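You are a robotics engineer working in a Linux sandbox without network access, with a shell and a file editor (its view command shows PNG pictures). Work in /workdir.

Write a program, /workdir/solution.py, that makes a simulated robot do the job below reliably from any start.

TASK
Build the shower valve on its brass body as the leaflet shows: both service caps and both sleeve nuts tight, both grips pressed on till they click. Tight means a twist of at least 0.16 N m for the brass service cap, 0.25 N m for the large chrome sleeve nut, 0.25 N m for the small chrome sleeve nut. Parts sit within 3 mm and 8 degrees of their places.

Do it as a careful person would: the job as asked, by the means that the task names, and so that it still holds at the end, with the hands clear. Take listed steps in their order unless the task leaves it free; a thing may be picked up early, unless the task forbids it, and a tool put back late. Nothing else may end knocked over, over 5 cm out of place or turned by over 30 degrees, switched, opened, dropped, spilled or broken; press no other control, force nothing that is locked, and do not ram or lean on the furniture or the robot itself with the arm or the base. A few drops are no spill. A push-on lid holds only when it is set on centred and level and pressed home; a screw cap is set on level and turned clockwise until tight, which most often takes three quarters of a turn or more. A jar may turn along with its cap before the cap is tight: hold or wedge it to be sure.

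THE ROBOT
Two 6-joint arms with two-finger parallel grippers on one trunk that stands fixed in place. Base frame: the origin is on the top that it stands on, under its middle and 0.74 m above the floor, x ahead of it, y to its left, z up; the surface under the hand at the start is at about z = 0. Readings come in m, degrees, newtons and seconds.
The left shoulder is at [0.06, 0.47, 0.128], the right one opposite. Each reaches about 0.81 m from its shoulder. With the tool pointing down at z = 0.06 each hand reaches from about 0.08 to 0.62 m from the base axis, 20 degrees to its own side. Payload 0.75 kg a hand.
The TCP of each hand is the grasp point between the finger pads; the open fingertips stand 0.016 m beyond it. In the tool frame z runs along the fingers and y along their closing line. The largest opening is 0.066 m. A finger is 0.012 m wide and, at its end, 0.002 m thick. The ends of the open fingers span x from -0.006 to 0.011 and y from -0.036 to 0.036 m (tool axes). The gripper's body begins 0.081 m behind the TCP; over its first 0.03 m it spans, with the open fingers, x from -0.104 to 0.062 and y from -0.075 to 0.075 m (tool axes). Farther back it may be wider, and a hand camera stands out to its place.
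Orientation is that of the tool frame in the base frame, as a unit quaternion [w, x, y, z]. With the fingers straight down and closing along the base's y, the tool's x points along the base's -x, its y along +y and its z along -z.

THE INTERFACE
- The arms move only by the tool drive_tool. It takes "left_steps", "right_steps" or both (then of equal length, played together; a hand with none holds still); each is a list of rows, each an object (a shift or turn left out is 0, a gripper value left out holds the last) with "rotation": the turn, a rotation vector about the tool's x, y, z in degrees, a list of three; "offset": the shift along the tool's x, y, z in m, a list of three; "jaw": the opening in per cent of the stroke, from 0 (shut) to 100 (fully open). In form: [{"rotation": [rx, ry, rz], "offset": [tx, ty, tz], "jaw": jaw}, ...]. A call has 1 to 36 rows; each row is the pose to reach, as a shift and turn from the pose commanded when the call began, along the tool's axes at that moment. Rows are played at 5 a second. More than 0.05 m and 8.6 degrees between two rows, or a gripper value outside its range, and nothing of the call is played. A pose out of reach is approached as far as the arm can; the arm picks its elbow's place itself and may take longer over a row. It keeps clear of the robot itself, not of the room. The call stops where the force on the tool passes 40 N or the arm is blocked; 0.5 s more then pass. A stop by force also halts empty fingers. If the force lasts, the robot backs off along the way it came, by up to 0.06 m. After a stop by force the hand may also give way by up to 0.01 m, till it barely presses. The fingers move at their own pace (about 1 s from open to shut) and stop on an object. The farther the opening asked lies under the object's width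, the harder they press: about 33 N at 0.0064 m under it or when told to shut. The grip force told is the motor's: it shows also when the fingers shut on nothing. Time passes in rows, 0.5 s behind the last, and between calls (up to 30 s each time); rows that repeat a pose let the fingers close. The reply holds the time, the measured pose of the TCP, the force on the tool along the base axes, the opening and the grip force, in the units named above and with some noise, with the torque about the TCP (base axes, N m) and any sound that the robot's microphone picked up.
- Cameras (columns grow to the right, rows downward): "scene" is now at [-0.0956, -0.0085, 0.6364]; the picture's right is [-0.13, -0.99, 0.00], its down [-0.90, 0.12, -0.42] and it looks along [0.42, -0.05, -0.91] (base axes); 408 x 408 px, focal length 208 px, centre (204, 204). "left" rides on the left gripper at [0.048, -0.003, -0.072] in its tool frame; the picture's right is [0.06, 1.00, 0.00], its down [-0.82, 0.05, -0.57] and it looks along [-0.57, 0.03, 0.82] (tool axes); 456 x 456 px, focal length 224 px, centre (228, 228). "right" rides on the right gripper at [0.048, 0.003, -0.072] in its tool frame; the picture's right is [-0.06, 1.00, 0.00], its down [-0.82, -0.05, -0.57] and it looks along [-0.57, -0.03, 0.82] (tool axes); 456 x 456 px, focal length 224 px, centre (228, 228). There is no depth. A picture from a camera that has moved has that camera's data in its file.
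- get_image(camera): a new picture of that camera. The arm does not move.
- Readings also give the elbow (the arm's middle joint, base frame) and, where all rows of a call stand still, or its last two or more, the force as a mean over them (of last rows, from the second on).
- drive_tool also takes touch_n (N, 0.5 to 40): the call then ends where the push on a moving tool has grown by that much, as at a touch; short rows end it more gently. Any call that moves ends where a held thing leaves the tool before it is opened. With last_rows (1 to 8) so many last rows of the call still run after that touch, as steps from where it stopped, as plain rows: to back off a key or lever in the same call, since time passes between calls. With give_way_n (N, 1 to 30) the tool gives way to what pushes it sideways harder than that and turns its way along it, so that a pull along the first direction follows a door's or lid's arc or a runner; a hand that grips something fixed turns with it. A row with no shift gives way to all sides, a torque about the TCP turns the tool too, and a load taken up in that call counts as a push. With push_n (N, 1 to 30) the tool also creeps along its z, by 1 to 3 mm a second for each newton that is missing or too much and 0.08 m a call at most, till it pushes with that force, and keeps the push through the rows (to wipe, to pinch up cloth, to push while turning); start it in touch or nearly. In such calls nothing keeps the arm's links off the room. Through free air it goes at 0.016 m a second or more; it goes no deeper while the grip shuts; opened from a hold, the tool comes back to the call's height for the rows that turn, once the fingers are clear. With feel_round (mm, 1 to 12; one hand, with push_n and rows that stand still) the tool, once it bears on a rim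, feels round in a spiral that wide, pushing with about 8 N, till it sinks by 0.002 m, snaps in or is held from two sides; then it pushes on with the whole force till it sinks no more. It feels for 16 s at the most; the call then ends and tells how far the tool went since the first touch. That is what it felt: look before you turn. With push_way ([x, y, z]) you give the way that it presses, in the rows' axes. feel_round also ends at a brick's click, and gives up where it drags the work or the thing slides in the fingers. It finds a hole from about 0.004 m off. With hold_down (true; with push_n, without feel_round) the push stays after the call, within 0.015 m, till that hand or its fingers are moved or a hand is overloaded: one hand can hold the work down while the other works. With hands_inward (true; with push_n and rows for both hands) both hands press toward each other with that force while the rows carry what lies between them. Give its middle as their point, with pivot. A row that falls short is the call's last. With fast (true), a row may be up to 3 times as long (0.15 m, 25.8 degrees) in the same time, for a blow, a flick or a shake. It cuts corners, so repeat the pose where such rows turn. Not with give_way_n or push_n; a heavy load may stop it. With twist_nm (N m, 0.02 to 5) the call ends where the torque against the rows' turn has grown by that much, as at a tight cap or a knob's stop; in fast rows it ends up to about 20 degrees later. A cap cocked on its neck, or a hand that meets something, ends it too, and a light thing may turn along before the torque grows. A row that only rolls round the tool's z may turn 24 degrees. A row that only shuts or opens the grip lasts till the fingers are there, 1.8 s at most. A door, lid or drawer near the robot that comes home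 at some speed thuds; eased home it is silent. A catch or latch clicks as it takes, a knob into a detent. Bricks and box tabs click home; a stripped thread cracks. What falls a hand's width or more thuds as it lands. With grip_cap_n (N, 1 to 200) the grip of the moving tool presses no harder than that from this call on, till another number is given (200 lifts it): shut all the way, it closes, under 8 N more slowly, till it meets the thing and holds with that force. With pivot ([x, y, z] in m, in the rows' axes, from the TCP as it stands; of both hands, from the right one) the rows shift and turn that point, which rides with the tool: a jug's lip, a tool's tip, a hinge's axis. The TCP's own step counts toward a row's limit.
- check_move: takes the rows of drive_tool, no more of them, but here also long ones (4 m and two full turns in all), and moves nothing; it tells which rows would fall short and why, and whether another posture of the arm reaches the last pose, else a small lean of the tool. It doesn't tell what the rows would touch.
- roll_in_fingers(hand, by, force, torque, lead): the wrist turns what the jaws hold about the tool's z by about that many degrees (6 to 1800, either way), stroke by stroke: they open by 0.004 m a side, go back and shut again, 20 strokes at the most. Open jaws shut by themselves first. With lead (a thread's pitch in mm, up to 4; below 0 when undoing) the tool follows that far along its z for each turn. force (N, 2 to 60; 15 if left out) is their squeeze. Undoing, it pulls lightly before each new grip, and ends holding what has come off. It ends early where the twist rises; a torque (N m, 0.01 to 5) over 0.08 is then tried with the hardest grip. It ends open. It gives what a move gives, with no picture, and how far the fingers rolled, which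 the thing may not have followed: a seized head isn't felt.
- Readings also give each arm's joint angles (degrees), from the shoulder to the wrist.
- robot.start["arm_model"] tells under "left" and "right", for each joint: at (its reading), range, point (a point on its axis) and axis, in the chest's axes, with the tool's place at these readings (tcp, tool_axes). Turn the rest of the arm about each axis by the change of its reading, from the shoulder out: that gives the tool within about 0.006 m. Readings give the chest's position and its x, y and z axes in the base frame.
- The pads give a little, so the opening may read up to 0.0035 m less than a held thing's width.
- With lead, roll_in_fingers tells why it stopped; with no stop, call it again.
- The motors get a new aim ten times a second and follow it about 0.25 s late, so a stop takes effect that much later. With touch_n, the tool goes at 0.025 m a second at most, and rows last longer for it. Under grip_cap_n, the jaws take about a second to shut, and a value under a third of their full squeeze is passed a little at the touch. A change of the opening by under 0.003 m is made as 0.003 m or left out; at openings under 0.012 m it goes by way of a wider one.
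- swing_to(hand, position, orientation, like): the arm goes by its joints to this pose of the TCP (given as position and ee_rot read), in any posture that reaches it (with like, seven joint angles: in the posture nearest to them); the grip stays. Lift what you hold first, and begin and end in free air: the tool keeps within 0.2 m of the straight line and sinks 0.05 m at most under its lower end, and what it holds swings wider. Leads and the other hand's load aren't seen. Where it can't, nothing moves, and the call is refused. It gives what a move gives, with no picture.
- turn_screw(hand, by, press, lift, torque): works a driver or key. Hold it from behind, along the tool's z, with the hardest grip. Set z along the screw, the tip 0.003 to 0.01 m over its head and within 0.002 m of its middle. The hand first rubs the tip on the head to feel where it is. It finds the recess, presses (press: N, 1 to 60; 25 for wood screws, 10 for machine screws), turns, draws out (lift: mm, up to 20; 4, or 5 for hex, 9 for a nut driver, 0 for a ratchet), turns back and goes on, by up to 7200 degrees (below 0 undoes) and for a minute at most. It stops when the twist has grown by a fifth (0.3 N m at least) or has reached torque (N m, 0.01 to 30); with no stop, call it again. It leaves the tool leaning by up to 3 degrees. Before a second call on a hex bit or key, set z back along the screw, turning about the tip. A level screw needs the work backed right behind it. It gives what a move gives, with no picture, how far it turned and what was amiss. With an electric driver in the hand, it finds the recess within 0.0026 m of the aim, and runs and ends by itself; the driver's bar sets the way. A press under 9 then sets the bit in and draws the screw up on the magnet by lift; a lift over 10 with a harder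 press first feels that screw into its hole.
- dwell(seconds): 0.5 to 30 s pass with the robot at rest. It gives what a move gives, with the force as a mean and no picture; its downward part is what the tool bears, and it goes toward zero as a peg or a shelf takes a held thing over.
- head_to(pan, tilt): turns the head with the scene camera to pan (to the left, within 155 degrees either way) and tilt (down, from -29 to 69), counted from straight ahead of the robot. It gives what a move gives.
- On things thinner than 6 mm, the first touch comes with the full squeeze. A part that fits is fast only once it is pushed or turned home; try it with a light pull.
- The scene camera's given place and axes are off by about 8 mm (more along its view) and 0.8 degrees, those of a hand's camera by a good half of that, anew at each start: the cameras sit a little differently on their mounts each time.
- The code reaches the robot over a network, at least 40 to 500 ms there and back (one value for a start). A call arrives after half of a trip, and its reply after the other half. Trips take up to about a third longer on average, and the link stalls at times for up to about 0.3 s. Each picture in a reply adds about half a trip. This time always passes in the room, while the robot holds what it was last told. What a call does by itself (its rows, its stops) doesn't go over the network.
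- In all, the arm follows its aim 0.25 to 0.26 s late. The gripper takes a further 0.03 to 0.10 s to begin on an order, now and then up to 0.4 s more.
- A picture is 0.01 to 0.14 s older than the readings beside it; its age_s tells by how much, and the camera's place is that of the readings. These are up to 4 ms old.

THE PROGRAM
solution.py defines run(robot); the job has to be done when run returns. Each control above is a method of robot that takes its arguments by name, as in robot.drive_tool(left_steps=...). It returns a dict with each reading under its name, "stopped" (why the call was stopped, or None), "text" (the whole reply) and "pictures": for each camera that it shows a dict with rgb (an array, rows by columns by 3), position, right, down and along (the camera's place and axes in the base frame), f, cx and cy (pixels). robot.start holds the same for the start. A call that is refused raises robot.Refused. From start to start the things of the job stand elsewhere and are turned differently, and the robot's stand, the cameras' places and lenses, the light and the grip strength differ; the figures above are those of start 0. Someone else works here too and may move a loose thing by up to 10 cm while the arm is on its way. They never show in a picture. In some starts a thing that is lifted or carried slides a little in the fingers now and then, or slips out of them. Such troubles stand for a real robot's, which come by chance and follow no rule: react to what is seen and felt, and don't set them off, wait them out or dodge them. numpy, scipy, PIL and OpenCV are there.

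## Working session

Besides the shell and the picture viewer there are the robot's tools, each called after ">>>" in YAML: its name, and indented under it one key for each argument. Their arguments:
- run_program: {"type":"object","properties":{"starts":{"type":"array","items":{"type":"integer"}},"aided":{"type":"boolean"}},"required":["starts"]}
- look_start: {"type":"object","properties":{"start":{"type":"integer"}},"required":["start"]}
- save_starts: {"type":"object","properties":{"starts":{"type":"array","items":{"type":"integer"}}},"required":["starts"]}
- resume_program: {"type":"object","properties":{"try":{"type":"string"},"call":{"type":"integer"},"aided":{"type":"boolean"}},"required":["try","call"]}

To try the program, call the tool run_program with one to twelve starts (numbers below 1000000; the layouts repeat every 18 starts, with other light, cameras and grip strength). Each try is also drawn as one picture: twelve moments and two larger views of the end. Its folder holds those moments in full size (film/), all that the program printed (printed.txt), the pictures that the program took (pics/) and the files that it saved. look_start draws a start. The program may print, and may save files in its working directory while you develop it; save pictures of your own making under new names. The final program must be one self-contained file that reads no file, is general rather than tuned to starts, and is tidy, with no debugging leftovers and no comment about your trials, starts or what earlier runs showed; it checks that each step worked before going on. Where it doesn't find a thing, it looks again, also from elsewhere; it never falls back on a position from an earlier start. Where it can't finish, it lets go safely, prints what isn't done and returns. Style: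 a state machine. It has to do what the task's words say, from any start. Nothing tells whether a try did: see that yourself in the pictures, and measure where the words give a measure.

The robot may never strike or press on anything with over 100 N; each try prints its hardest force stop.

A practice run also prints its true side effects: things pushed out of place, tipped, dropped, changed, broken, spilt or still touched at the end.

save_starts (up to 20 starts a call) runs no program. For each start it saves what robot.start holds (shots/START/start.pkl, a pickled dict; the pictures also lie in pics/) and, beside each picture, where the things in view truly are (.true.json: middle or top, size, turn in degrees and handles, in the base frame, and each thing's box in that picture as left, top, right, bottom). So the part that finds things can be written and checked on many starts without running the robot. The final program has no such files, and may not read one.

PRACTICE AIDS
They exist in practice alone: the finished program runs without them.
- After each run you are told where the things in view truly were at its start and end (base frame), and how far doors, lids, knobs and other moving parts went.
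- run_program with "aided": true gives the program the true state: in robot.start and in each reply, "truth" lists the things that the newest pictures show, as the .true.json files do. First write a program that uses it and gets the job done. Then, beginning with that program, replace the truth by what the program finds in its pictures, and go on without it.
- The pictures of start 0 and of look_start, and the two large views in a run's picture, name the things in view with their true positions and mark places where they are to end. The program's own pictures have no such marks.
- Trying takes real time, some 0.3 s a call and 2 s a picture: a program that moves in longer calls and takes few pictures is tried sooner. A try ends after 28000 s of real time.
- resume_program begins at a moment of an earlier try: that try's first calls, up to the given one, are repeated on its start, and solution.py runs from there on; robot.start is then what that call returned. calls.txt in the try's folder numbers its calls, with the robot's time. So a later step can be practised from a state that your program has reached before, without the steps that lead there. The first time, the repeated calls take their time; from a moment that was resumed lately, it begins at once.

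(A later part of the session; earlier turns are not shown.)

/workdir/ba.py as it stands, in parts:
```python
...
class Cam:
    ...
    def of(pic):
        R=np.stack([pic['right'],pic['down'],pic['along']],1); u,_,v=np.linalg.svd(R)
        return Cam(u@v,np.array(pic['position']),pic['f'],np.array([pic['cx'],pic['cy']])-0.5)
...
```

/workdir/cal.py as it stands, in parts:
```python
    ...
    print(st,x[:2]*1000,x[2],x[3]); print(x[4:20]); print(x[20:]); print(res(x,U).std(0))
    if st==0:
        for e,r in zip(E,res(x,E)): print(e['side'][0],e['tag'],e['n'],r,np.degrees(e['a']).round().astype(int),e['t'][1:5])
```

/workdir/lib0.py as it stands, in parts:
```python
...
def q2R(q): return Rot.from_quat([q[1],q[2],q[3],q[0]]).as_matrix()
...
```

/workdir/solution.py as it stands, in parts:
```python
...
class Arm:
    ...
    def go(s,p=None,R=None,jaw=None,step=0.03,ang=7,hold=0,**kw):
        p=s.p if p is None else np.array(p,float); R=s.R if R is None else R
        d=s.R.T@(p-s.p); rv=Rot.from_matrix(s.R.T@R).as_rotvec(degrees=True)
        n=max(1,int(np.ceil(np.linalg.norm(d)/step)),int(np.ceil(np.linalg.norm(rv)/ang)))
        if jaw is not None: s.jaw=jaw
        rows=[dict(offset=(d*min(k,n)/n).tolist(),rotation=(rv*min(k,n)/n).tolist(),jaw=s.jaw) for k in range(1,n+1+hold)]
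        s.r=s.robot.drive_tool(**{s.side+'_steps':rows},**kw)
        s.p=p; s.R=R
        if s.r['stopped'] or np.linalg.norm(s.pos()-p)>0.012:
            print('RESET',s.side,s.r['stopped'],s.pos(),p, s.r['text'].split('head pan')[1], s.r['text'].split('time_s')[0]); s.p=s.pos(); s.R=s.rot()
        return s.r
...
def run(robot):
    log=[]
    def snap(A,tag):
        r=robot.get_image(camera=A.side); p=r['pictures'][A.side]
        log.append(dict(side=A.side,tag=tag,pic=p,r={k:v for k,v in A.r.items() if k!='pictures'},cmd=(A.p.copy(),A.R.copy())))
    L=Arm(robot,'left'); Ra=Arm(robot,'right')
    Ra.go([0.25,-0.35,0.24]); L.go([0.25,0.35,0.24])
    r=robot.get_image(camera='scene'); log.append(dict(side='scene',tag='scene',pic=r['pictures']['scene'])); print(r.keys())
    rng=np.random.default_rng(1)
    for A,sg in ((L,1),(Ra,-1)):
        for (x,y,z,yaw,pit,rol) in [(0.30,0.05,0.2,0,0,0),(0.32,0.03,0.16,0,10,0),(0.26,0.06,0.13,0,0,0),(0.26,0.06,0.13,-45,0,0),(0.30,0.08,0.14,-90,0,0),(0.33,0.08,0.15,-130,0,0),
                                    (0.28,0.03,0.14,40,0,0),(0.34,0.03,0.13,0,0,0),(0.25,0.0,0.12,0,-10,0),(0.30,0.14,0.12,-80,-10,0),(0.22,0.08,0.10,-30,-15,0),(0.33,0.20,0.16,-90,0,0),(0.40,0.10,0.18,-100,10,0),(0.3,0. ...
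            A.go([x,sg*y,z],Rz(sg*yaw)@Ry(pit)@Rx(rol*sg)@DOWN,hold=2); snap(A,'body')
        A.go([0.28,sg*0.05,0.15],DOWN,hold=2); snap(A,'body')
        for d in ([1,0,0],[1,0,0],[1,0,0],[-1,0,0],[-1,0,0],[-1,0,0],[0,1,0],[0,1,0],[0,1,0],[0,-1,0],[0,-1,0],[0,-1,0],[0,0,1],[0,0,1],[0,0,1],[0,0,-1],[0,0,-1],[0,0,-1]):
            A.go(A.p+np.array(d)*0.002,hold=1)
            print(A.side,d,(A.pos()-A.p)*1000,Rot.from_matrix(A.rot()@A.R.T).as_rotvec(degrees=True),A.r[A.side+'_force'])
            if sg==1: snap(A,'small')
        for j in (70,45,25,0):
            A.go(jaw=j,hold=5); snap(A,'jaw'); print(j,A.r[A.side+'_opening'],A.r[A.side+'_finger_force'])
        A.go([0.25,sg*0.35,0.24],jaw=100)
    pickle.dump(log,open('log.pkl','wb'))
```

View /workdir/v/a.png

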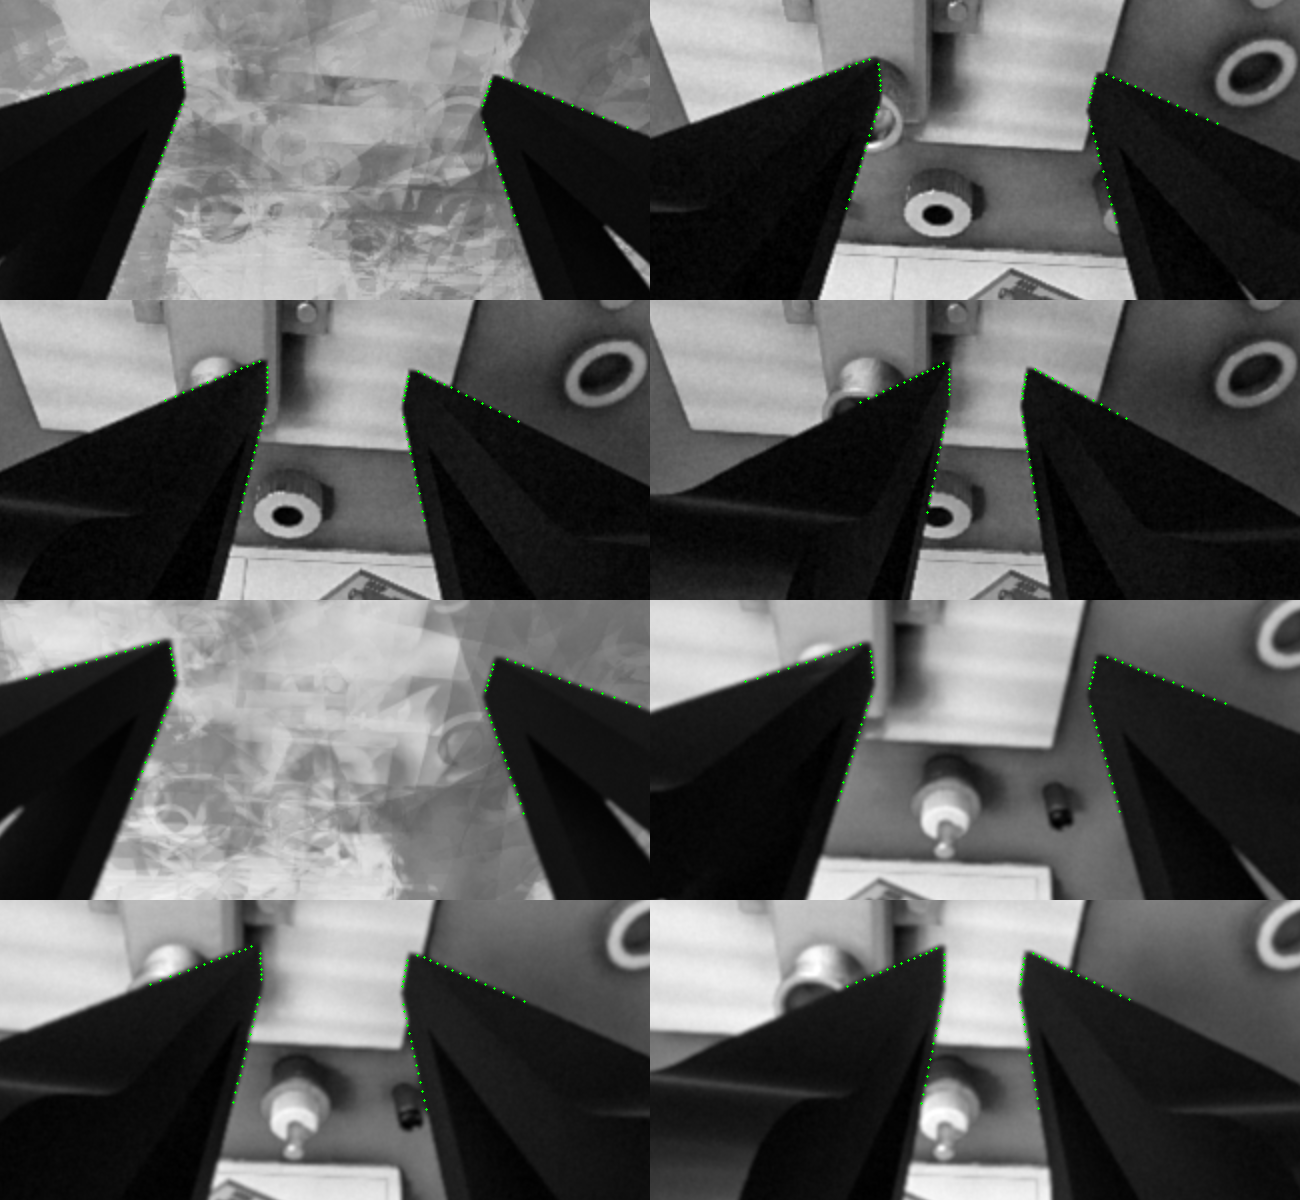

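```bash
cd /workdir; grep dict_keys runs/005_start0/printed.txt; python3 - <<'E'
from kin import *
np.set_printoptions(precision=2)
for s in range(0,18,3):
    d=pickle.load(open(f'shots/{s}/start.pkl','rb')); o=''
    for side in ('left','right'):
        m=d['arm_model'][side]; R=np.array(m['tool_axes']).T; c=Cam.of(d['pictures'][side]); p=np.array(d[side+'_position'])
        o+=f"{R.T@(c.p-p)*1000} {Rot.from_matrix(R.T@c.R).as_rotvec(degrees=True)} {Rot.from_matrix(R.T@q2R(d[side+'_ee_rot'])).as_rotvec(degrees=True)}"
    print(o)
V=pickle.load(open('ba.pkl','rb'))
for e in V[:12]+V[16:22]:
    side=e['side']; R=q2R(e['r'][side+'_ee_rot']); c=Cam.of(e['pic']); p=np.array(e['r'][side+'_position'])
    print(R.T@(c.p-p)*1000,(c.p-p-R@[.048,-.003,-.072])*1000,Rot.from_matrix(R.T@c.R).as_rotvec(degrees=True))
E
```

```text
dict_keys(['stopped', 'text', 'taken', 'pictures'])
[ 48.43  -3.73 -70.51] [-28.01 -26.45  83.65] [ 0.04 -0.07  0.07][ 47.13   2.84 -72.73] [-26.8  -28.55  90.23] [-0.02  0.07 -0.05]
[ 48.14  -2.43 -70.75] [-28.09 -26.27  83.64] [0.07 0.   0.05][ 47.7    2.74 -72.25] [-26.87 -28.37  90.24] [-0.02  0.09 -0.02]
[ 48.23  -2.26 -70.73] [-28.14 -26.33  83.57] [ 0.03 -0.03  0.1 ][ 47.63   2.66 -72.32] [-26.94 -28.44  90.14] [ 0.03 -0.04  0.  ]
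[ 47.18  -1.77 -70.43] [-28.06 -26.44  83.71] [ 0.01 -0.03  0.05][ 48.12   2.95 -72.57] [-26.86 -28.53  90.29] [-0.04 -0.   -0.02]
[ 47.24  -3.51 -70.82] [-28.08 -26.46  83.65] [ 0.01 -0.08  0.08][ 47.44   2.96 -72.31] [-26.86 -28.54  90.21] [-0.02  0.05 -0.03]
[ 46.55  -3.82 -70.35] [-28.04 -26.42  83.57] [-0.01 -0.05  0.03][ 47.35   3.21 -72.95] [-26.82 -28.48  90.15] [ 0.01 -0.03 -0.01]
[ 48.26  -3.88 -70.48] [-0.26 -0.89 -1.52] [-28.08 -26.43  83.62]
[ 48.03  -3.96 -70.1 ] [-0.36 -0.97 -1.87] [-28.05 -26.52  83.68]
[ 48.2   -3.9  -70.37] [-0.21 -0.88 -1.64] [-28.06 -26.48  83.63]
[ 47.45  -4.09 -70.36] [-0.38 -1.13 -1.66] [-28.04 -26.6   83.67]
[ 46.71  -3.67 -70.23] [-0.68 -1.26 -1.79] [-28.15 -26.56  83.58]
[ 46.27  -2.66 -70.6 ] [-0.85 -1.55 -1.4 ] [-28.14 -26.54  83.64]
[ 48.51  -2.88 -70.6 ] [-0.47 -0.24 -1.4 ] [-27.98 -26.37  83.66]
[ 48.26  -3.91 -70.3 ] [-0.26 -0.91 -1.7 ] [-27.96 -26.5   83.64]
[ 48.75  -3.8  -70.55] [-0.5  -0.77 -1.57] [-28.   -26.47  83.69]
[ 46.88  -3.84 -70.48] [-0.59 -1.49 -1.31] [-28.04 -26.51  83.67]
[ 47.87  -3.87 -70.61] [-0.   -0.99 -1.31] [-27.95 -26.46  83.71]
[ 46.82  -3.43 -70.35] [-0.43 -1.18 -1.64] [-28.18 -26.51  83.64]
[ 48.53  -3.84 -70.78] [-0.52 -0.84 -1.22] [-28.   -26.4   83.62]
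[ 48.23  -3.5  -70.29] [-0.22 -0.5  -1.71] [-27.91 -26.41  83.64]
[ 48.03  -3.6  -70.29] [-0.02 -0.6  -1.71] [-27.91 -26.43  83.65]
[ 48.13  -3.6  -70.29] [-0.12 -0.6  -1.71] [-27.9  -26.42  83.65]
[ 48.27  -3.4  -70.49] [-0.26 -0.4  -1.51] [-27.99 -26.49  83.66]
[ 48.21  -3.52 -70.31] [-0.21 -0.51 -1.7 ] [-27.96 -26.53  83.63]
```

```bash
cd /workdir; sed -e "s/for e in ee: e\['a'\]=ik(.*; e\['t'\]/for e in ee: e['t']/" -e "s/if st==0:/if 0:/" cal.py > cal2.py; python3 cal2.py
```

```text
0 [247.93   1.06] -0.8131885978574082 1.0479200080901914
[-1.15 -1.38  1.06  1.39 -0.93 -1.12  3.88 -1.28  2.48  0.08  0.3  -0.03  0.12 -0.21  1.42  1.44]
[-2.25 -0.22  0.66  4.41  3.49 -0.96 -0.1  -5.61 -0.39 -0.59  0.07  0.05 -0.02 -0.33 -0.07  0.5 ]
[0.38 0.3  0.56 0.08 0.09 0.13]
1 [298.21  49.78] -0.20846703596102642 1.0511150153968263
[-0.64  0.18 -0.52  1.35  0.85 -0.54 -2.45 -4.93  2.08 -0.32  0.13  0.06  0.01  0.04  0.05  0.19]
[-0.15  0.03  0.34 -0.18  2.48 -1.54 -0.26 -3.92  2.64  0.23  0.    0.01  0.03 -0.3   0.7   1.98]
[0.56 0.48 0.56 0.13 0.12 0.11]
2 [251.98   5.06] 1.0223603942271626 1.050988397715714
[ 1.27 -1.63  1.29 -0.36  2.52 -1.21 -0.54 -1.4   2.79 -0.06  0.16 -0.02  0.15 -0.34  1.53  1.35]
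[ 0.16 -0.23 -0.15  2.57 -2.17 -0.15 -5.93 -7.27  3.87  0.08 -0.15  0.09  0.04 -0.02  0.13  0.71]
[0.58 0.35 0.51 0.07 0.14 0.07]
```

```bash
cd /workdir
mkdir -p src; cat > src/a_geometry.py <<'E'
import cv2
import numpy as np
from scipy.optimize import least_squares
from scipy.spatial.transform import Rotation

MM = 0.001
DEG = np.pi / 180
UP = np.array([0.0, 0.0, 1.0])


class Trouble(Exception):
    """A step did not work out."""


# --------------------------------------------------------------------------
# Geometry. Poses are 4 x 4 matrices; lengths are metres, angles radians.
# --------------------------------------------------------------------------

def rot_z(angle):
    c, s = np.cos(angle), np.sin(angle)
    return np.array([[c, -s, 0], [s, c, 0], [0, 0, 1]])


def rot_y(angle):
    c, s = np.cos(angle), np.sin(angle)
    return np.array([[c, 0, s], [0, 1, 0], [-s, 0, c]])


def turn(vector):
    return cv2.Rodrigues(np.asarray(vector, float))[0]


def turn_vector(rotation):
    return Rotation.from_matrix(rotation, ).as_rotvec()


def pose(position=(0, 0, 0), rotation=None):
    matrix = np.eye(4)
    matrix[:3, 3] = position
    if rotation is not None:
        matrix[:3, :3] = rotation
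    return matrix


def inverse(matrix):
    return pose(-matrix[:3, :3].T @ matrix[:3, 3], matrix[:3, :3].T)


def apply(matrix, points):
    return np.asarray(points) @ matrix[:3, :3].T + matrix[:3, 3]


def nudged(matrix, change):
    """The pose shifted by change[:3] and turned about its origin by change[3:]."""
    return pose(matrix[:3, 3] + change[:3], turn(change[3:]) @ matrix[:3, :3])


def difference(target, origin):
    """The change that takes origin to target; the reverse of nudged."""
    return np.r_[target[:3, 3] - origin[:3, 3], turn_vector(target[:3, :3] @ origin[:3, :3].T)]


def raised(matrix, height):
    return pose(matrix[:3, 3] + height * UP, matrix[:3, :3])


def norm(vector):
    return float(np.linalg.norm(vector))


def unit(vectors):
    return vectors / (np.linalg.norm(vectors, axis=-1, keepdims=True) + 1e-12)


def turn_between(start, end):
    """The smallest rotation that takes one direction to another."""
    axis = np.cross(start, end)
    return turn(unit(axis) * np.arctan2(norm(axis), np.dot(start, end)))


def grid(xs, ys, z=0.0):
    return np.stack(np.meshgrid(xs, ys, [z], indexing="ij"), -1)[:, :, 0]


def slopes(function, size, step=1e-6):
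    """The value of a function at zero and its Jacobian there."""
    value = function(np.zeros(size))
    return value, np.stack([(function(step * e) - value) / step for e in np.eye(size)], -1)


# --------------------------------------------------------------------------
# Kinematics of one arm, with its six moving joints.
# --------------------------------------------------------------------------

UPPER_ARM = np.array([0.05955, 0.0, 0.3])
FOREARM = 0.3
WRIST_TO_TCP = 0.1997
ELBOW_OFFSET = np.arctan2(UPPER_ARM[0], UPPER_ARM[2])
JOINT_LOW = np.array([-170, -95, 22, -80, 8, -170]) * DEG
JOINT_HIGH = np.array([170, 68, 165, 80, 121, 170]) * DEG


def forward(joints, shoulder):
    upper = rot_z(joints[0]) @ rot_y(joints[1])
    fore = upper @ rot_y(joints[2])
    tool = fore @ rot_z(joints[3]) @ rot_y(joints[4]) @ rot_z(joints[5])
    return pose(shoulder + upper @ UPPER_ARM + FOREARM * fore[:, 2] + WRIST_TO_TCP * tool[:, 2], tool)


def solve_joints(tool, shoulder):
    """Elbow-up joint angles; the elbow is straight if the pose is out of reach."""
    wrist = tool[:3, 3] - WRIST_TO_TCP * tool[:3, 2] - shoulder
    heading = np.arctan2(wrist[1], wrist[0])
    upper = norm(UPPER_ARM)
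    bend = np.arccos(np.clip((wrist @ wrist - upper ** 2 - FOREARM ** 2) / (2 * upper * FOREARM), -1, 1))
    lift = (np.arctan2(norm(wrist[:2]), wrist[2]) - ELBOW_OFFSET
            - np.arctan2(FOREARM * np.sin(bend), upper + FOREARM * np.cos(bend)))
    elbow = bend + ELBOW_OFFSET
    hand = (rot_z(heading) @ rot_y(lift + elbow)).T @ tool[:3, :3]
    return np.array([heading, lift, elbow, np.arctan2(hand[1, 2], hand[0, 2]),
                     np.arccos(np.clip(hand[2, 2], -1, 1)), np.arctan2(hand[2, 1], -hand[2, 0])])


def gravity_load(joints):
    """Rough torques of the arm's own weight on the shoulder, elbow and wrist joints."""
    fore = joints[1] + joints[2]
    tool_out = np.sin(fore) * np.cos(joints[4]) + np.cos(fore) * np.cos(joints[3]) * np.sin(joints[4])
    roll = -0.62 * np.sin(fore) * np.sin(joints[3]) * np.sin(joints[4])
    elbow = 3.35 * np.sin(fore) + 0.62 * tool_out
    return np.array([elbow + 6.05 * np.sin(joints[1] + ELBOW_OFFSET), elbow, roll, 0.62 * tool_out])

E
sed -i 's/from_matrix(rotation, )/from_matrix(rotation)/' src/a_geometry.py
cat > src/b_board.py <<'E'

# --------------------------------------------------------------------------
# Pictures and the valve body in them. The body's frame lies on the table
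# under the thermostat port, x toward the flow port and y toward HOT.
# --------------------------------------------------------------------------

BOARD_X = (-45 * MM, 140 * MM)
BOARD_Y = 115 * MM
BOARD_TOP = 12 * MM
BOARD_BEVEL = 1.1 * MM
LABEL_X = (-38.7 * MM, -23 * MM)
LABEL_Y = (50.2 * MM, 89.7 * MM)
MAT_TINT = np.array([0.735, 0.855, 1.0])
BOARD_EDGE, HOT_EDGE, COLD_EDGE, BORE_EDGE = range(4)
EDGE_CHANNELS = np.array([[1, 0, -1], [1, -1, 0], [-1, 0, 1], [-0.5, -0.5, 0]])


class Port:
    """A threaded socket on the body: its place, the edge of its bore and its outer radius."""

    def __init__(self, x, y, edge_height, bore, outer):
        self.place = np.array([x, y, 0.0]) * MM
        self.edge_height = edge_height * MM
        self.bore = bore * MM
        self.outer = outer * MM


PORTS = {
    "hot": Port(0, 70, 60.4, 8.15, 11.6),
    "cold": Port(0, -70, 60.4, 8.15, 11.6),
    "thermostat": Port(0, 0, 70.1, 15.9, 20.8),
    "flow": Port(84.8, 0, 66.6, 12.55, 16.6),
}


class Picture:
    """A picture, white-balanced on the blue mat, and the pose of its camera."""

    def __init__(self, data, tint=None):
        raw = np.asarray(data["rgb"], np.float32)
        colours = raw[::3, ::3].reshape(-1, 3)
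        red, blue = colours[:, 0], colours[:, 2]
        mat = colours[(blue > 45) & (blue < 200) & (red < 0.94 * blue) & (red > 0.5 * blue)]
        if len(mat) > 1500 or tint is None:
            tint = np.median(mat / mat[:, 2:], 0) if len(mat) else MAT_TINT
        self.tint = tint
        self.rgb = raw * (MAT_TINT / tint * tint[1] / MAT_TINT[1]).astype(np.float32)
        self.size = np.array(raw.shape[1::-1])
        self.focal = data["f"]
        self.centre = np.array([data["cx"], data["cy"]]) - 0.5
        axes = np.stack([data["right"], data["down"], data["along"]], 1)
        self.camera = pose(data["position"], Rotation.from_matrix(axes).as_matrix())

    def project(self, points, camera=None):
        camera = self.camera if camera is None else camera
        local = (points - camera[:3, 3]) @ camera[:3, :3]
        return self.centre + self.focal * local[..., :2] / np.maximum(local[..., 2:], 1e-4)

    def rays(self, pixels):
        flat = (np.asarray(pixels, float) - self.centre) / self.focal
        return flat @ self.camera[:3, :2].T + self.camera[:3, 2]

    def at_height(self, pixels, height):
        """Where the rays through these pixels meet a level plane."""
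        rays, eye = self.rays(pixels), self.camera[:3, 3]
        return eye + rays * (height - eye[2]) / np.minimum(rays[..., 2:], -1e-3)

    def shows(self, pixels, margin=3):
        return ((pixels > margin) & (pixels < self.size - 1 - margin)).all(-1)


def sample(image, pixels):
    """Interpolated values at a two-dimensional array of pixel positions."""
    pixels = np.clip(pixels, -9, 9999).astype(np.float32)
    return cv2.remap(image, pixels[..., 0], pixels[..., 1], cv2.INTER_LINEAR)


def is_wood(colour):
    red, green, blue = np.moveaxis(colour + 3, -1, 0)
    return (red > 1.25 * blue) & (red < 3.3 * blue) & (red < 1.7 * green) & (red > 35)


def is_warm(colour):
    red, green, blue = np.moveaxis(colour + 3, -1, 0)
    return (red > 1.25 * blue) & (red < 1.9 * green) & (red > 40)


def is_mat(colour):
    red, green, blue = np.moveaxis(colour + 3, -1, 0)
    return (blue > 1.08 * red) & (blue > 25) & (blue > green)


class EdgeSearch:
    """Colour profiles across expected edges, in half-pixel steps from inside to outside."""

    def __init__(self, image, pixels, normals, reach):
        self.pixels, self.normals = pixels, normals
        steps = np.arange(-reach - 3, reach + 3.01, 0.5)
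        along = normals[:, None, ::-1] * [1, -1]
        across = pixels[:, None] + steps[None, :, None] * normals[:, None]
        self.profile = sum(sample(image, across + k * along) for k in (-1, 0, 1)) / 3
        self.steps = steps[6:-6]
        self.inside, self.outside = self.profile[:, 2:-10], self.profile[:, 10:-2]
        p = self.profile
        self.drop = (p[:, 4:-8] + p[:, 5:-7] - p[:, 7:-5] - p[:, 8:-4]) / 2

    def best(self, strength, allowed):
        """The strongest allowed edge of each profile: its pixel position and strength."""
        peak = np.zeros(strength.shape, bool)
        peak[:, 1:-1] = (strength[:, 1:-1] >= strength[:, :-2]) & (strength[:, 1:-1] > strength[:, 2:])
        score = np.where(allowed & peak, strength, 0)
        row, i = np.arange(len(score)), np.clip(score.argmax(1), 1, score.shape[1] - 2)
        before, top, after = strength[row, i - 1], strength[row, i], strength[row, i + 1]
        shift = np.clip((before - after) / np.minimum(before - 2 * top + after, -1e-6), -1, 1)
        return self.pixels + (self.steps[i] + 0.25 * shift)[:, None] * self.normals, score[row, i]


def image_normals(picture, camera, points, tangents, outward):
    """Pixel positions of points on edges, and the edges' outward normals in the picture."""
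    pixels = picture.project(points, camera)
    along = unit(picture.project(points + 1e-4 * tangents, camera) - pixels)
    normals = along[:, ::-1] * [1, -1]
    side = ((picture.project(points + 1e-4 * outward, camera) - pixels) * normals).sum(1)
    return pixels, normals * np.where(side < 0, -1, 1)[:, None]


def robust_fit(misses, prior_offset, prior_sigma, scale, noise):
    """Gauss-Newton on pixel misses with a prior. Gives the change and the misses' information."""
    size = len(prior_sigma)
    value, jacobian = slopes(misses, size)
    stiffness = np.diag(1 / np.asarray(prior_sigma) ** 2)
    change = np.zeros(size)
    for width in (4 * scale, 2 * scale, scale, scale, scale):
        weight = 1 / (1 + ((value + jacobian @ change) / width) ** 2) / noise ** 2
        information = jacobian.T @ (jacobian * weight[:, None])
        change = -np.linalg.solve(information + stiffness, jacobian.T @ (value * weight) + stiffness @ prior_offset)
    return change, information


def rectangle_edges(xs, ys, height, kind, counts, inset):
    rows = []
    for axis, count in enumerate(counts):
        ends = (ys, xs)[axis]
        for sign, level in zip((-1, 1), (xs, ys)[axis]):
            side = np.zeros((count, 7))
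            side[:, axis], side[:, 2], side[:, 3 + axis], side[:, 6] = level, height, sign, kind
            side[:, 1 - axis] = np.linspace(ends[0] + inset, ends[1] - inset, count)
            rows.append(side)
    return np.vstack(rows)


def body_edges(eye, open_ports):
    """Points on the body's edges as seen from eye: position, outward direction and kind."""
    board = rectangle_edges(BOARD_X, (-BOARD_Y, BOARD_Y), BOARD_TOP - BOARD_BEVEL, BOARD_EDGE, (50, 44), 7 * MM)
    board[((eye - board[:, :3]) * board[:, 3:6]).sum(1) > 0, 2] = BOARD_BEVEL
    edges = [board,
             rectangle_edges(LABEL_X, LABEL_Y, BOARD_TOP, HOT_EDGE, (12, 6), 3 * MM),
             rectangle_edges(LABEL_X, (-LABEL_Y[1], -LABEL_Y[0]), BOARD_TOP, COLD_EDGE, (12, 6), 3 * MM)]
    angles = np.arange(20) * np.pi / 10
    ring = np.c_[np.cos(angles), np.sin(angles), 0 * angles]
    for port in (PORTS[name] for name in open_ports):
        edges.append(np.c_[port.place + port.edge_height * UP + port.bore * ring, ring, np.full(20, BORE_EDGE)])
    return np.vstack(edges)


def track_body(picture, camera, sigma, reaches, open_ports=()):
    """Refines a camera's pose in the body's frame. Gives it, its information and the count of edges."""
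    start, information, count = camera, np.zeros((6, 6)), 0
    for reach in reaches:
        edges = body_edges(camera[:3, 3], open_ports if reach <= 3 else ())
        points, outward, kind = edges[:, :3], edges[:, 3:6], edges[:, 6:].astype(int)
        pixels, normals = image_normals(picture, camera, points, np.cross(UP, outward), outward)
        search = EdgeSearch(picture.rgb, pixels, normals, reach)
        inside, outside = search.inside + 3, search.outside
        allowed = np.select(
            [kind == BOARD_EDGE, kind == HOT_EDGE, kind == COLD_EDGE],
            [is_wood(inside) & is_mat(outside),
             (inside[..., 0] > 1.8 * inside[..., 1]) & is_wood(outside),
             (inside[..., 2] > 1.2 * inside[..., 0]) & is_wood(outside)],
            is_warm(outside) & (inside[..., 0] > 1.3 * inside[..., 2]) & (inside[..., 1] < 0.7 * outside[..., 1]))
        found, strength = search.best((search.drop * EDGE_CHANNELS[kind]).sum(2), allowed)
        good = (strength > 8) & picture.shows(found)
        if good.sum() < 12:
            return start, np.zeros((6, 6)), 0

        def misses(change):
            return ((picture.project(points[good], nudged(camera, change)) - found[good]) * normals[good]).sum(1)

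        change, information = robust_fit(misses, difference(camera, start), sigma, max(0.3, reach / 8), 0.5)
        count = int((np.abs(misses(change)) < 0.5).sum())
        camera = nudged(camera, change)
    return camera, information, count


def best_footprint(picture, evidence, height, inside, xs, ys, yaws):
    """The table pose of a shape, given by inside(points, growth), that the evidence fits best."""
    cell, half = 2 * MM, 130
    table = grid(np.arange(xs[0] - half * cell, xs[1] + half * cell, cell),
                 np.arange(ys[0] - half * cell, ys[1] + half * cell, cell), height)
    top_view = sample(evidence.astype(np.float32), picture.project(table))
    local = grid(np.arange(-half, half + 1) * cell, np.arange(-half, half + 1) * cell)
    results = []
    for yaw in yaws:
        turned = local @ rot_z(yaw)
        template = (2.0 * inside(turned, 0) - inside(turned, 15 * MM)).astype(np.float32)
        score = cv2.matchTemplate(top_view, template, cv2.TM_CCORR) / np.abs(template).sum()
        i, j = np.unravel_index(score.argmax(), score.shape)
        results.append((score[i, j], pose(table[i + half, j + half] * [1, 1, 0], rot_z(yaw))))
    return max(results, key=lambda result: result[0])


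def locate_board(picture, near=None):
    """The body's rough pose from the wood and brass in a picture, or None."""
    def inside(points, growth):
        x, y = points[..., 0], points[..., 1]
        return (x > BOARD_X[0] - growth) & (x < BOARD_X[1] + growth) & (np.abs(y) < BOARD_Y + growth)

    xs, ys, yaws = (0.1, 0.45), (-0.3, 0.3), np.arange(-30, 31, 3) * DEG
    if near is not None:
        xs, ys = near[:2, 3:] + [-0.07, 0.07]
        yaws = np.arctan2(near[1, 0], near[0, 0]) + np.arange(-10, 11, 2) * DEG
    evidence = 1.0 * is_warm(picture.rgb) - is_mat(picture.rgb)
    score, body = best_footprint(picture, evidence, BOARD_TOP, inside, xs, ys, yaws)
    return body if score > 0.4 else None


LEAFLET_HALF_WIDTH = 0.21
LEAFLET_DEPTH = 0.195
LEAFLET_HEIGHT = 0.265
LEAFLET_SLOPE = 1.58


def locate_leaflet(picture, body):
    """The pose of the middle of the leaflet's lower edge, or None."""
    brightness = picture.rgb.min(2)
    paper = ~is_mat(picture.rgb) & (brightness > 1.25 * np.median(brightness[is_mat(picture.rgb)]))
    evidence = (1.0 * paper - is_mat(picture.rgb)).astype(np.float32)
    along, up = np.linspace(-1, 1, 29) * LEAFLET_HALF_WIDTH, np.linspace(0.008, 0.07, 8)
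    rim = [[0.005, y, 0.008] for y in along] + [[z / LEAFLET_SLOPE, s * 0.204, z] for z in up for s in (-1, 1)]
    beside = [[-0.008, y, 0] for y in along] + [[z / LEAFLET_SLOPE, s * 0.224, z] for z in up for s in (-1, 1)]
    places = body[:3, 3] + grid(np.arange(0.16, 0.4, 0.003), np.arange(-0.25, 0.25, 0.005)).reshape(-1, 1, 3)
    results = []
    for yaw in np.arange(-12, 13, 1.5) * DEG:
        inner, outer = (sample(evidence, picture.project(places + np.array(points) @ rot_z(yaw).T)).mean(1)
                        for points in (rim, beside))
        best = (inner - outer).argmax()
        results.append(((inner - outer)[best], pose(places[best, 0], rot_z(yaw))))
    score, leaflet = max(results, key=lambda result: result[0])
    return leaflet if score > 0.9 else None


# --------------------------------------------------------------------------
# The fingers in a hand camera's picture.
# --------------------------------------------------------------------------

FULL_OPENING = 66 * MM
FINGERTIP = 16 * MM
FINGER_OUTLINE = np.array([[13.87, 13.26, -9], [9.4, 0.2, 16.36], [-0.72, 0.02, 16.0], [-9.91, 2.56, -9]]) * MM


def finger_edges(opening):
    """Points on the outline of both fingertips in the tool's frame, with tangents and outward directions."""
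    points, tangents, outward = [], [], []
    for side in (-1, 1):
        corners = (FINGER_OUTLINE + [0, opening / 2, 0]) * [1, side, 1]
        for i, first, last, count, out in ((0, 0, 0.9, 14, 1), (1, 0.2, 0.8, 6, 0), (2, 0.1, 1, 14, 0)):
            step = corners[i + 1] - corners[i]
            points.append(corners[i] + step * np.linspace(first, last, count)[:, None])
            tangents.append(np.tile(unit(step), (count, 1)))
            outward.append(np.tile([1.0, 0, 0] if out else [0, -side, 0.0], (count, 1)))
    return np.vstack(points), np.vstack(tangents), np.vstack(outward)


def measure_fingers(pictures, mount):
    """The camera's pose in the tool's frame from the open fingers, with its information, or None."""
    picture = pictures[0]
    bright = np.percentile([p.rgb.max(2) for p in pictures], 75, axis=0).astype(np.float32)
    points, tangents, outward = finger_edges(FULL_OPENING)
    normals = image_normals(picture, mount, points, tangents, outward)[1]
    clipped = cv2.GaussianBlur(np.minimum(bright, 80), (0, 0), 1.5)
    span = np.arange(-16, 16.1, 1.0) * MM
    shifts = np.vstack([grid(span, span, z).reshape(-1, 3) for z in span[::4]])
    pixels = picture.project(points - shifts[:, None], mount)
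    contrast = (sample(clipped, pixels + 2.5 * normals) - sample(clipped, pixels - 2.5 * normals)).mean(1)
    camera = nudged(mount, np.r_[shifts[contrast.argmax()], 0, 0, 0])
    for reach in (5, 3, 2):
        search = EdgeSearch(bright, *image_normals(picture, camera, points, tangents, outward), reach)
        found, strength = search.best(-search.drop, search.inside < 55)
        good = strength > 12
        if good.sum() < 35:
            return None

        def misses(change):
            return ((picture.project(points, nudged(camera, change)) - found) * search.normals).sum(1)[good]

        change, information = robust_fit(misses, difference(camera, mount), [0.01] * 3 + [DEG] * 3, 0.4, 0.6)
        camera = nudged(camera, change)
    return camera, information

E
cat > src/c_arm.py <<'E'

# --------------------------------------------------------------------------
# An arm. Its readings differ from its true pose by joint offsets and sag,
# which are learned from pictures of the board. All poses here are true ones.
# --------------------------------------------------------------------------

ERROR_SIGMA = np.r_[np.array([1.5, 1.5, 1.5, 3, 3, 2]) * DEG, [6 * MM] * 3, [0.5 * DEG] * 3,
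                    np.array([0.1, 0.3, 1.0, 1.0]) * DEG]
SIGHT_SIGMA = np.array([0.5 * MM] * 3 + [0.1 * DEG] * 3)
BACKLASH = np.array([0.4, 1.9, 1.3, 0.9, 1.0, 1.0]) * DEG
ROW_SHIFT = 35 * MM
ROW_TURN = 7.5 * DEG
MAX_ROWS = 36


class Arm:
    def __init__(self, robot, side):
        self.robot, self.side = robot, side
        start = robot.start
        model = start["arm_model"][side]
        self.sign = 1 if side == "left" else -1
        self.shoulder = np.array(start["chest position"]) + model["point"][1]
        self.errors = np.zeros(len(ERROR_SIGMA))
        self.jaw = 100.0
        self.lag = np.zeros(6)
        self.take(start)
        self.command = forward(self.joints, self.shoulder)
        picture = Picture(start["pictures"][side])
        self.tint = picture.tint
        self.nominal_mount = inverse(self.command) @ picture.camera

    # ---- readings and the error model

    def take(self, reply):
        self.reply = reply
        w, x, y, z = reply[self.side + "_ee_rot"]
        read = pose(reply[self.side + "_position"], Rotation.from_quat([x, y, z, w]).as_matrix())
        self.joints = solve_joints(read, self.shoulder)
        self.opening = reply[self.side + "_opening"]

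    def offsets(self, joints, errors):
        return errors[:6] + np.r_[0, errors[12:] * gravity_load(joints), 0]

    def tool_at(self, joints, errors=None):
        errors = self.errors if errors is None else errors
        return forward(joints + self.offsets(joints, errors), self.shoulder)

    def mount(self, errors=None):
        return nudged(self.nominal_mount, (self.errors if errors is None else errors)[6:12])

    def joints_for(self, tool):
        joints = solve_joints(tool, self.shoulder)
        return joints - self.offsets(joints - self.errors[:6], self.errors)

    @property
    def tool(self):
        return self.tool_at(self.joints)

    def reaches(self, tool):
        joints = self.joints_for(tool)
        straight = solve_joints(tool, self.shoulder)[2] < JOINT_LOW[2]
        return not straight and bool(((joints > JOINT_LOW) & (joints < JOINT_HIGH)).all())

    def look(self):
        picture = Picture(self.robot.get_image(camera=self.side)["pictures"][self.side], self.tint)
        self.tint = picture.tint
        picture.joints, picture.opening, picture.tool = self.joints, self.opening, self.tool
        picture.camera = picture.tool @ self.mount()
        return picture

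    # ---- poses in the arm's own terms

    def heading(self, point):
        return np.arctan2(point[1] - self.shoulder[1], point[0] - self.shoulder[0])

    def facing(self, point, roll=0.0, lean=0.0, sway=0.0):
        """Fingers down at a point: rolled at the wrist, their tips leaning outward and swaying to the left."""
        return pose(point, rot_z(self.heading(point)) @ turn([sway, -lean, 0]) @ rot_y(np.pi) @ rot_z(roll))

    def terms(self, tool):
        """Heading, radius, height, roll, lean and sway of a pose."""
        point = tool[:3, 3]
        local = rot_z(self.heading(point)).T @ tool[:3, :3]
        tilt = turn_between(-UP, local[:, 2])
        rolled = rot_y(np.pi).T @ tilt.T @ local
        sway, lean, _ = turn_vector(tilt) * [1, -1, 0]
        return np.array([self.heading(point), norm((point - self.shoulder)[:2]), point[2],
                         np.arctan2(rolled[1, 0], rolled[0, 0]), lean, sway])

    def from_terms(self, terms):
        heading, radius, height = terms[:3]
        point = np.r_[self.shoulder[:2] + radius * np.array([np.cos(heading), np.sin(heading)]), height]
        return self.facing(point, *terms[3:])

    def within_reach(self, tool):
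        """The pose, leaning outward as far as the arm needs to get there."""
        terms = self.terms(tool)
        for extra in np.arange(0, 50, 1.0) * DEG:
            leaning = self.from_terms(terms + [0, 0, 0, 0, extra, 0])
            if self.reaches(leaning):
                return leaning
        raise Trouble(f"the {self.side} hand cannot reach {tool[:3, 3].round(3)}")

    def arc(self, start, end, shift=ROW_SHIFT):
        """Poses from start to end, swinging round the shoulder."""
        first, last = self.terms(start), self.terms(end)
        step = last - first
        length = norm([step[0] * max(first[1], last[1]), step[1], step[2]])
        angle = norm([step[0] - step[3], step[4], step[5]]) + 0.3 * norm(step[4:])
        count = int(np.ceil(max(length / shift, angle / ROW_TURN, 1e-6)))
        poses = [self.from_terms(first + step * k / count) for k in range(1, count)]
        return [self.within_reach(tool) for tool in poses] + [end]

    # ---- motion

    def play(self, commands, jaw=None, **options):
        """Plays commanded poses, in the frame of the readings. Gives why it stopped, or None."""
        if jaw is not None:
            self.jaw = float(np.clip(100 * jaw / FULL_OPENING, 0, 100))
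        poses, previous = [], self.command
        for command in commands:
            change = difference(command, previous)
            count = int(np.ceil(max(norm(change[:3]) / 0.048, norm(change[3:]) / (8.3 * DEG), 1e-6)))
            poses += [nudged(previous, change * k / count) for k in range(1, count + 1)]
            previous = command
        for first in range(0, len(poses), MAX_ROWS):
            chunk = poses[first:first + MAX_ROWS]
            steps = [inverse(self.command) @ command for command in chunk]
            rows = [{"offset": step[:3, 3].tolist(), "rotation": (turn_vector(step[:3, :3]) / DEG).tolist(),
                     "jaw": self.jaw} for step in steps]
            self.take(self.robot.drive_tool(**{self.side + "_steps": rows}, **options))
            self.command = chunk[-1]
            if self.reply["stopped"]:
                self.resync()
                return self.reply["stopped"]
        return None

    def resync(self):
        """Takes the reading for the commanded pose, after the robot has chosen that itself."""
        self.command = forward(self.joints + self.lag, self.shoulder)

    def command_for(self, tool, extra=0.0):
        return forward(self.joints_for(tool) + self.lag + extra, self.shoulder)

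    def follow(self, poses, **options):
        return self.play([self.command_for(tool) for tool in poses], **options)

    def go(self, *waypoints, jaw=None, shift=ROW_SHIFT):
        """A free move through waypoints, which has to arrive."""
        poses = [self.tool]
        for waypoint in waypoints:
            poses += self.arc(poses[-1], waypoint, shift)
        stopped = self.follow(poses[1:] + poses[-1:], jaw=jaw)
        if stopped:
            raise Trouble(f"the {self.side} hand was stopped: {stopped}")
        if norm(difference(self.tool, poses[-1])[:3]) > 25 * MM:
            self.lag[:] = 0
            self.resync()
            raise Trouble(f"the {self.side} hand did not arrive")

    def settle(self, target, tolerance=0.5 * MM, point=(0, 0, 0), tries=5, jaw=None):
        """Comes down onto a pose, always from the same side of each joint's friction, till it is there."""
        goal = self.joints_for(target)
        way = np.sign(goal - self.joints_for(raised(target, 10 * MM)))
        way[[0, 3, 5]] = 1
        for _ in range(tries):
            commands = [self.command_for(target, -share * way * BACKLASH) for share in (1, 1, 0.6, 0.3, 0.1, 0, 0)]
            stopped = self.play(commands, jaw=jaw)
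            if stopped:
                raise Trouble(f"the {self.side} hand was stopped: {stopped}")
            miss = apply(self.tool, point) - apply(target, point)
            tilt = norm(difference(self.tool, target)[3:])
            if norm(miss[:2]) < tolerance and abs(miss[2]) < 3 * tolerance and tilt < DEG:
                break
            self.lag += np.clip(goal - self.joints, -3 * DEG, 3 * DEG)
        return miss

    def set_jaw(self, opening, rows=1, **options):
        return self.play([self.command] * rows, jaw=opening, **options)


def whitening(information, slop):
    """The weight of a measured pose, given its information and what the model can't explain."""
    total = information - information @ np.linalg.solve(information + np.diag(1 / slop ** 2), information)
    values, vectors = np.linalg.eigh((total + total.T) / 2)
    return np.sqrt(np.maximum(values, 0))[:, None] * vectors.T


class Calibration:
    """The body's pose and both arms' errors, fitted to sightings of the board and of the fingers."""

    def __init__(self, arms, body):
        self.arms = arms
        self.rough = np.r_[body[:2, 3], np.arctan2(body[1, 0], body[0, 0])]
        self.place = self.rough.copy()
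        self.sightings = []
        self.fingers = []

    @property
    def body(self):
        return self.body_at(self.place)

    @staticmethod
    def body_at(place):
        return pose([place[0], place[1], 0], rot_z(place[2]))

    def add_sighting(self, arm, joints, camera, information):
        self.sightings.append((self.arms.index(arm), joints, camera, whitening(information, SIGHT_SIGMA)))

    def add_fingers(self, arm, mount, information):
        self.fingers.append((self.arms.index(arm), mount, whitening(information, SIGHT_SIGMA * 0.6)))

    def solve(self):
        sigma = np.r_[0.02, 0.02, 4 * DEG, ERROR_SIGMA, ERROR_SIGMA]

        def unpack(scaled):
            values = scaled * sigma
            return self.rough + values[:3], values[3:].reshape(2, -1)

        def misses(scaled):
            place, errors = unpack(scaled)
            to_body = inverse(self.body_at(place))
            mounts = [arm.mount(error) for arm, error in zip(self.arms, errors)]
            seen = [weight @ difference(to_body @ self.arms[i].tool_at(joints, errors[i]) @ mounts[i], camera)
                    for i, joints, camera, weight in self.sightings]
            seen += [weight @ difference(mounts[i], mount) for i, mount, weight in self.fingers]
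            return np.concatenate([scaled] + [miss / (1 + miss @ miss / 25) ** 0.25 for miss in seen])

        start = np.r_[self.place - self.rough, self.arms[0].errors, self.arms[1].errors] / sigma
        self.place, errors = unpack(least_squares(misses, start, ftol=1e-4, max_nfev=15).x)
        for arm, error in zip(self.arms, errors):
            arm.errors = error

E
cat > src/dev_photo.py <<'E'
import pickle, time
np.set_printoptions(precision=2,suppress=True,linewidth=200)
LOG=[]
def keep(arm,pic,tag,**kw):
    LOG.append(dict(side=arm.side,tag=tag,pic=dict(pic.__dict__,rgb=np.clip(pic.rgb,0,255).round().astype(np.uint8)),mount=arm.mount(),**kw))
def view_of(arm,target,distance,roll,lean=0,sway=0):
    ray=unit(np.array([-0.2,0,1.0])); eye=arm.nominal_mount[:3,3]
    for extra in np.arange(0,60,2)*DEG:
        tool=arm.facing(target,roll,lean+extra,sway)
        tool[:3,3]-=tool[:3,:3]@(eye+ray*distance)
        if arm.reaches(tool) and arm.reaches(raised(tool,0.02)): return tool
def calibrate(robot):
    arms=[Arm(robot,'left'),Arm(robot,'right')]
    park=lambda a:a.facing(np.array([0.30,0.45*a.sign,0.22]))
    for a in arms: a.go(park(a))
    scene=Picture(robot.get_image(camera='scene')['pictures']['scene'])
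    body=locate_board(scene); leaf=locate_leaflet(scene,body); print('body',body[:3,3]*1000,'leaflet',None if leaf is None else (leaf[:3,3]*1000,leaf[1,0]/DEG))
    cal=Calibration(arms,body)
    for arm in arms:
        pics=[]
        for k,(dist,roll,lean,sway) in enumerate([(0.30,0,10,0),(0.26,-70,0,8),(0.23,-110,5,0),(0.25,-20,-8,-12),(0.24,60,0,0),(0.23,110,12,8),(0.36,0,42,0)]):
            target=apply(cal.body,[0.03,0,0.012])
            arm.go(view_of(arm,target,dist,roll*DEG*arm.sign,lean*DEG,sway*DEG*arm.sign))
            pic=arm.look(); pics.append(pic)
            body=locate_board(pic,cal.body) if k==0 else cal.body
            c0=inverse(body)@pic.camera
            cam,info,n=track_body(pic,c0,[0.02]*3+[4*DEG]*3,(25,15,8,4,3,2),PORTS)
            d=difference(cam,c0); print(arm.side,k,n,d[:3]*1000,d[3:]/DEG,arm.joints/DEG)
            keep(arm,pic,'cal',cam=cam,info=info,n=n)
            if n>40: cal.add_sighting(arm,pic.joints,cam,info)
            if k==2: cal.add_fingers(arm,*measure_fingers(pics,arm.nominal_mount))
            cal.solve()
        print(arm.errors/np.r_[[DEG]*6,[MM]*3,[DEG]*7],cal.place/[MM,MM,DEG])
        arm.go(park(arm))
    return arms,cal,park
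def run(robot):
    t0=time.time()
    arms,cal,park=calibrate(robot); print('t',time.time()-t0)
    try:
        for arm in arms:
            for t in robot.start['truth']:
                c=np.array(t['centre'])
                if t['name'] in('leaflet','check valve holder') or c[1]*arm.sign<0.02: continue
                top=np.r_[c[:2],t['size'][2]]
                tool=arm.within_reach(arm.facing(top+[0,0,0.04],0))
                arm.go(raised(arm.tool,0.03),arm.within_reach(raised(tool,0.06)),tool)
                for i in range(3): print(t['name'][:8],arm.settle(tool,tries=1,tolerance=0)*1000,arm.lag/DEG)
                keep(arm,arm.look(),'part',truth=t)
                tool=view_of(arm,c,0.15,0,45*DEG)
                arm.go(raised(arm.tool,0.03),raised(tool,0.03),tool); keep(arm,arm.look(),'side',truth=t)
                arm.go(raised(arm.tool,0.06))
            arm.go(park(arm))
    finally:
        pickle.dump(dict(log=LOG,body=cal.body),open('log.pkl','wb'))
E
cat src/a_geometry.py src/b_board.py src/c_arm.py src/dev_photo.py > solution.py
```

```text
(no output)
```

>>> run_program:
  starts: [0]
  aided: true

```text
start 0: the program crashed; ended at 76 s after 38 calls; force stops 0; side effects: none; picture: runs/006_start0/film.png
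truly, at the start (base frame, m): mesh strainer middle [0.458, -0.046, 0.015], turned 143.0 degrees; mesh strainer middle [0.175, -0.043, 0.015], turned -142.0 degrees; green check valve middle [0.287, 0.17, 0.014], turned 65.0 degrees; thermostat cartridge middle [0.406, -0.228, 0.033], turned -110.0 degrees; flow cartridge middle [0.276, -0.472, 0.029], turned 129.0 degrees; red stop ring middle [0.337, 0.196, 0.005], turned -92.0 degrees; brass service cap middle [0.428, 0.146, 0.017], turned -79.0 degrees; brass service cap middle [0.442, 0.349, 0.017], turned -107.0 degrees; large chrome sleeve nut middle [0.208, -0.358, 0.011], turned -17.0 degrees; temperature grip middle [0.319, -0.369, 0.014], turned 153.0 degrees; small chrome sleeve nut middle [0.447, 0.03, 0.011], turned 177.0 degrees; flow grip middle [0.105, -0.172, 0.014], turned -29.0 degrees; check valve holder middle [0.22, 0.22, 0.007], turned -90.0 degrees; leaflet middle [0.599, 0.0, 0.133], turned -90.0 degrees
truly, at the end (base frame, m): mesh strainer middle [0.458, -0.046, 0.015], turned 143.0 degrees; mesh strainer middle [0.175, -0.043, 0.015], turned -142.0 degrees; green check valve middle [0.287, 0.17, 0.014], turned 65.0 degrees; thermostat cartridge middle [0.406, -0.228, 0.033], turned -110.0 degrees; flow cartridge middle [0.276, -0.472, 0.029], turned 129.0 degrees; red stop ring middle [0.337, 0.196, 0.005], turned -92.0 degrees; brass service cap middle [0.428, 0.146, 0.017], turned -79.0 degrees; brass service cap middle [0.442, 0.349, 0.017], turned -107.0 degrees; large chrome sleeve nut middle [0.208, -0.358, 0.011], turned -17.0 degrees; temperature grip middle [0.319, -0.369, 0.014], turned 153.0 degrees; small chrome sleeve nut middle [0.447, 0.03, 0.011], turned 177.0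 degrees; flow grip middle [0.105, -0.172, 0.014], turned -29.0 degrees; check valve holder middle [0.22, 0.22, 0.007], turned -90.0 degrees; leaflet middle [0.599, 0.0, 0.133], turned -90.0 degrees
body [256.   2.   0.] leaflet (array([512.,  -3.,   0.]), np.float64(0.0))
left 0 230 [-5.27  2.1  -3.82] [-0.49 -1.2  -0.08] [-63.78  15.26  69.5   -0.03  85.24   0.38]
left 1 281 [-2.64 -2.13  1.22] [-0.61 -0.5   0.07] [-70.01  36.7   41.17   7.61 103.86 -74.73]
left 2 213 [ 1.51 -0.89  0.15] [ 0.14  0.13 -0.1 ] [ -63.51   27.54   64.36   -1.08   85.65 -109.25]
left 3 191 [-1.02 -2.21 -1.59] [ 0.33 -0.09  0.09] [-55.27  42.69  33.55 -13.19 108.53 -14.34]
left 4 187 [-1.4  -0.42  0.26] [ 0.01 -0.09 -0.06] [-63.61  38.69  43.42  -1.11 100.4   60.88]
left 5 185 [-1.63 -0.37  0.06] [ 0.09 -0.14 -0.03] [-70.46  20.5   77.     8.67  74.12 102.01]
left 6 205 [-0.96 -0.47  0.39] [-0.08 -0.13  0.  ] [-62.72 -33.01 133.85  -2.04  38.06   2.57]
[-0.49  0.13  0.17  1.38 -1.41 -0.88  2.95 -1.66  1.44  0.17  0.23 -0.51 -0.01 -0.01  0.11 -0.03] [257.91   0.38   0.08]
right 0 291 [32.94  1.84  5.42] [-0.49  5.59  0.17] [63.92 15.56 69.77 -0.26 84.7  -0.08]
right 1 269 [ 1.59 -3.92  0.52] [ 0.69 -0.07 -0.27] [ 73.4   35.12  45.73 -13.13  97.41  75.31]
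right 2 203 [ 0.04 -1.36 -0.73] [-0.08 -0.11 -0.03] [ 67.04  27.89  65.82  -4.73  80.12 110.75]
right 3 221 [-1.49  0.85 -1.33] [-0.28 -0.1   0.04] [ 58.73  41.21  38.07   7.3  101.59  16.  ]
right 4 186 [-1.7  -0.71 -0.02] [ 0.2   0.11 -0.07] [ 66.71  38.29  45.66  -4.36  94.86 -58.72]
right 5 172 [-0.31 -1.11  0.68] [0.38 0.24 0.12] [ 73.57  20.87  77.82 -14.42  69.06 -99.45]
right 6 248 [1.45 0.68 2.34] [-0.01  0.63  0.54] [ 66.45 -31.96 133.81  -4.04  34.21  -0.12]
[-2.23 -0.79  0.77  4.28  3.09 -0.88 -0.6  -5.53  0.18 -0.62  0.32  0.13  0.01 -0.17  0.63 -0.74] [251.55  -0.39  -0.91]
t 46.90993523597717
green ch [-0.15 -2.09  5.21] [ 0.15  0.52  0.39  0.12 -0.36  0.17]
green ch [0.45 0.74 0.1 ] [-0.03  0.74  0.09  0.25 -0.01  0.15]
green ch [-0.35 -0.25 -0.42] [ 0.01  0.63  0.16  0.31 -0.1  -0.29]
Traceback (most recent call last):
  File "solution.py", line 713, in run
    arm.go(raised(arm.tool,0.03),raised(tool,0.03),tool); keep(arm,arm.look(),'side',truth=t)
                                 ~~~~~~^^^^^^^^^^^
  File "solution.py", line 64, in raised
    return pose(matrix[:3, 3] + height * UP, matrix[:3, :3])
                ~~~~~~^^^^^^^
TypeError: 'NoneType' object is not subscriptable
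```

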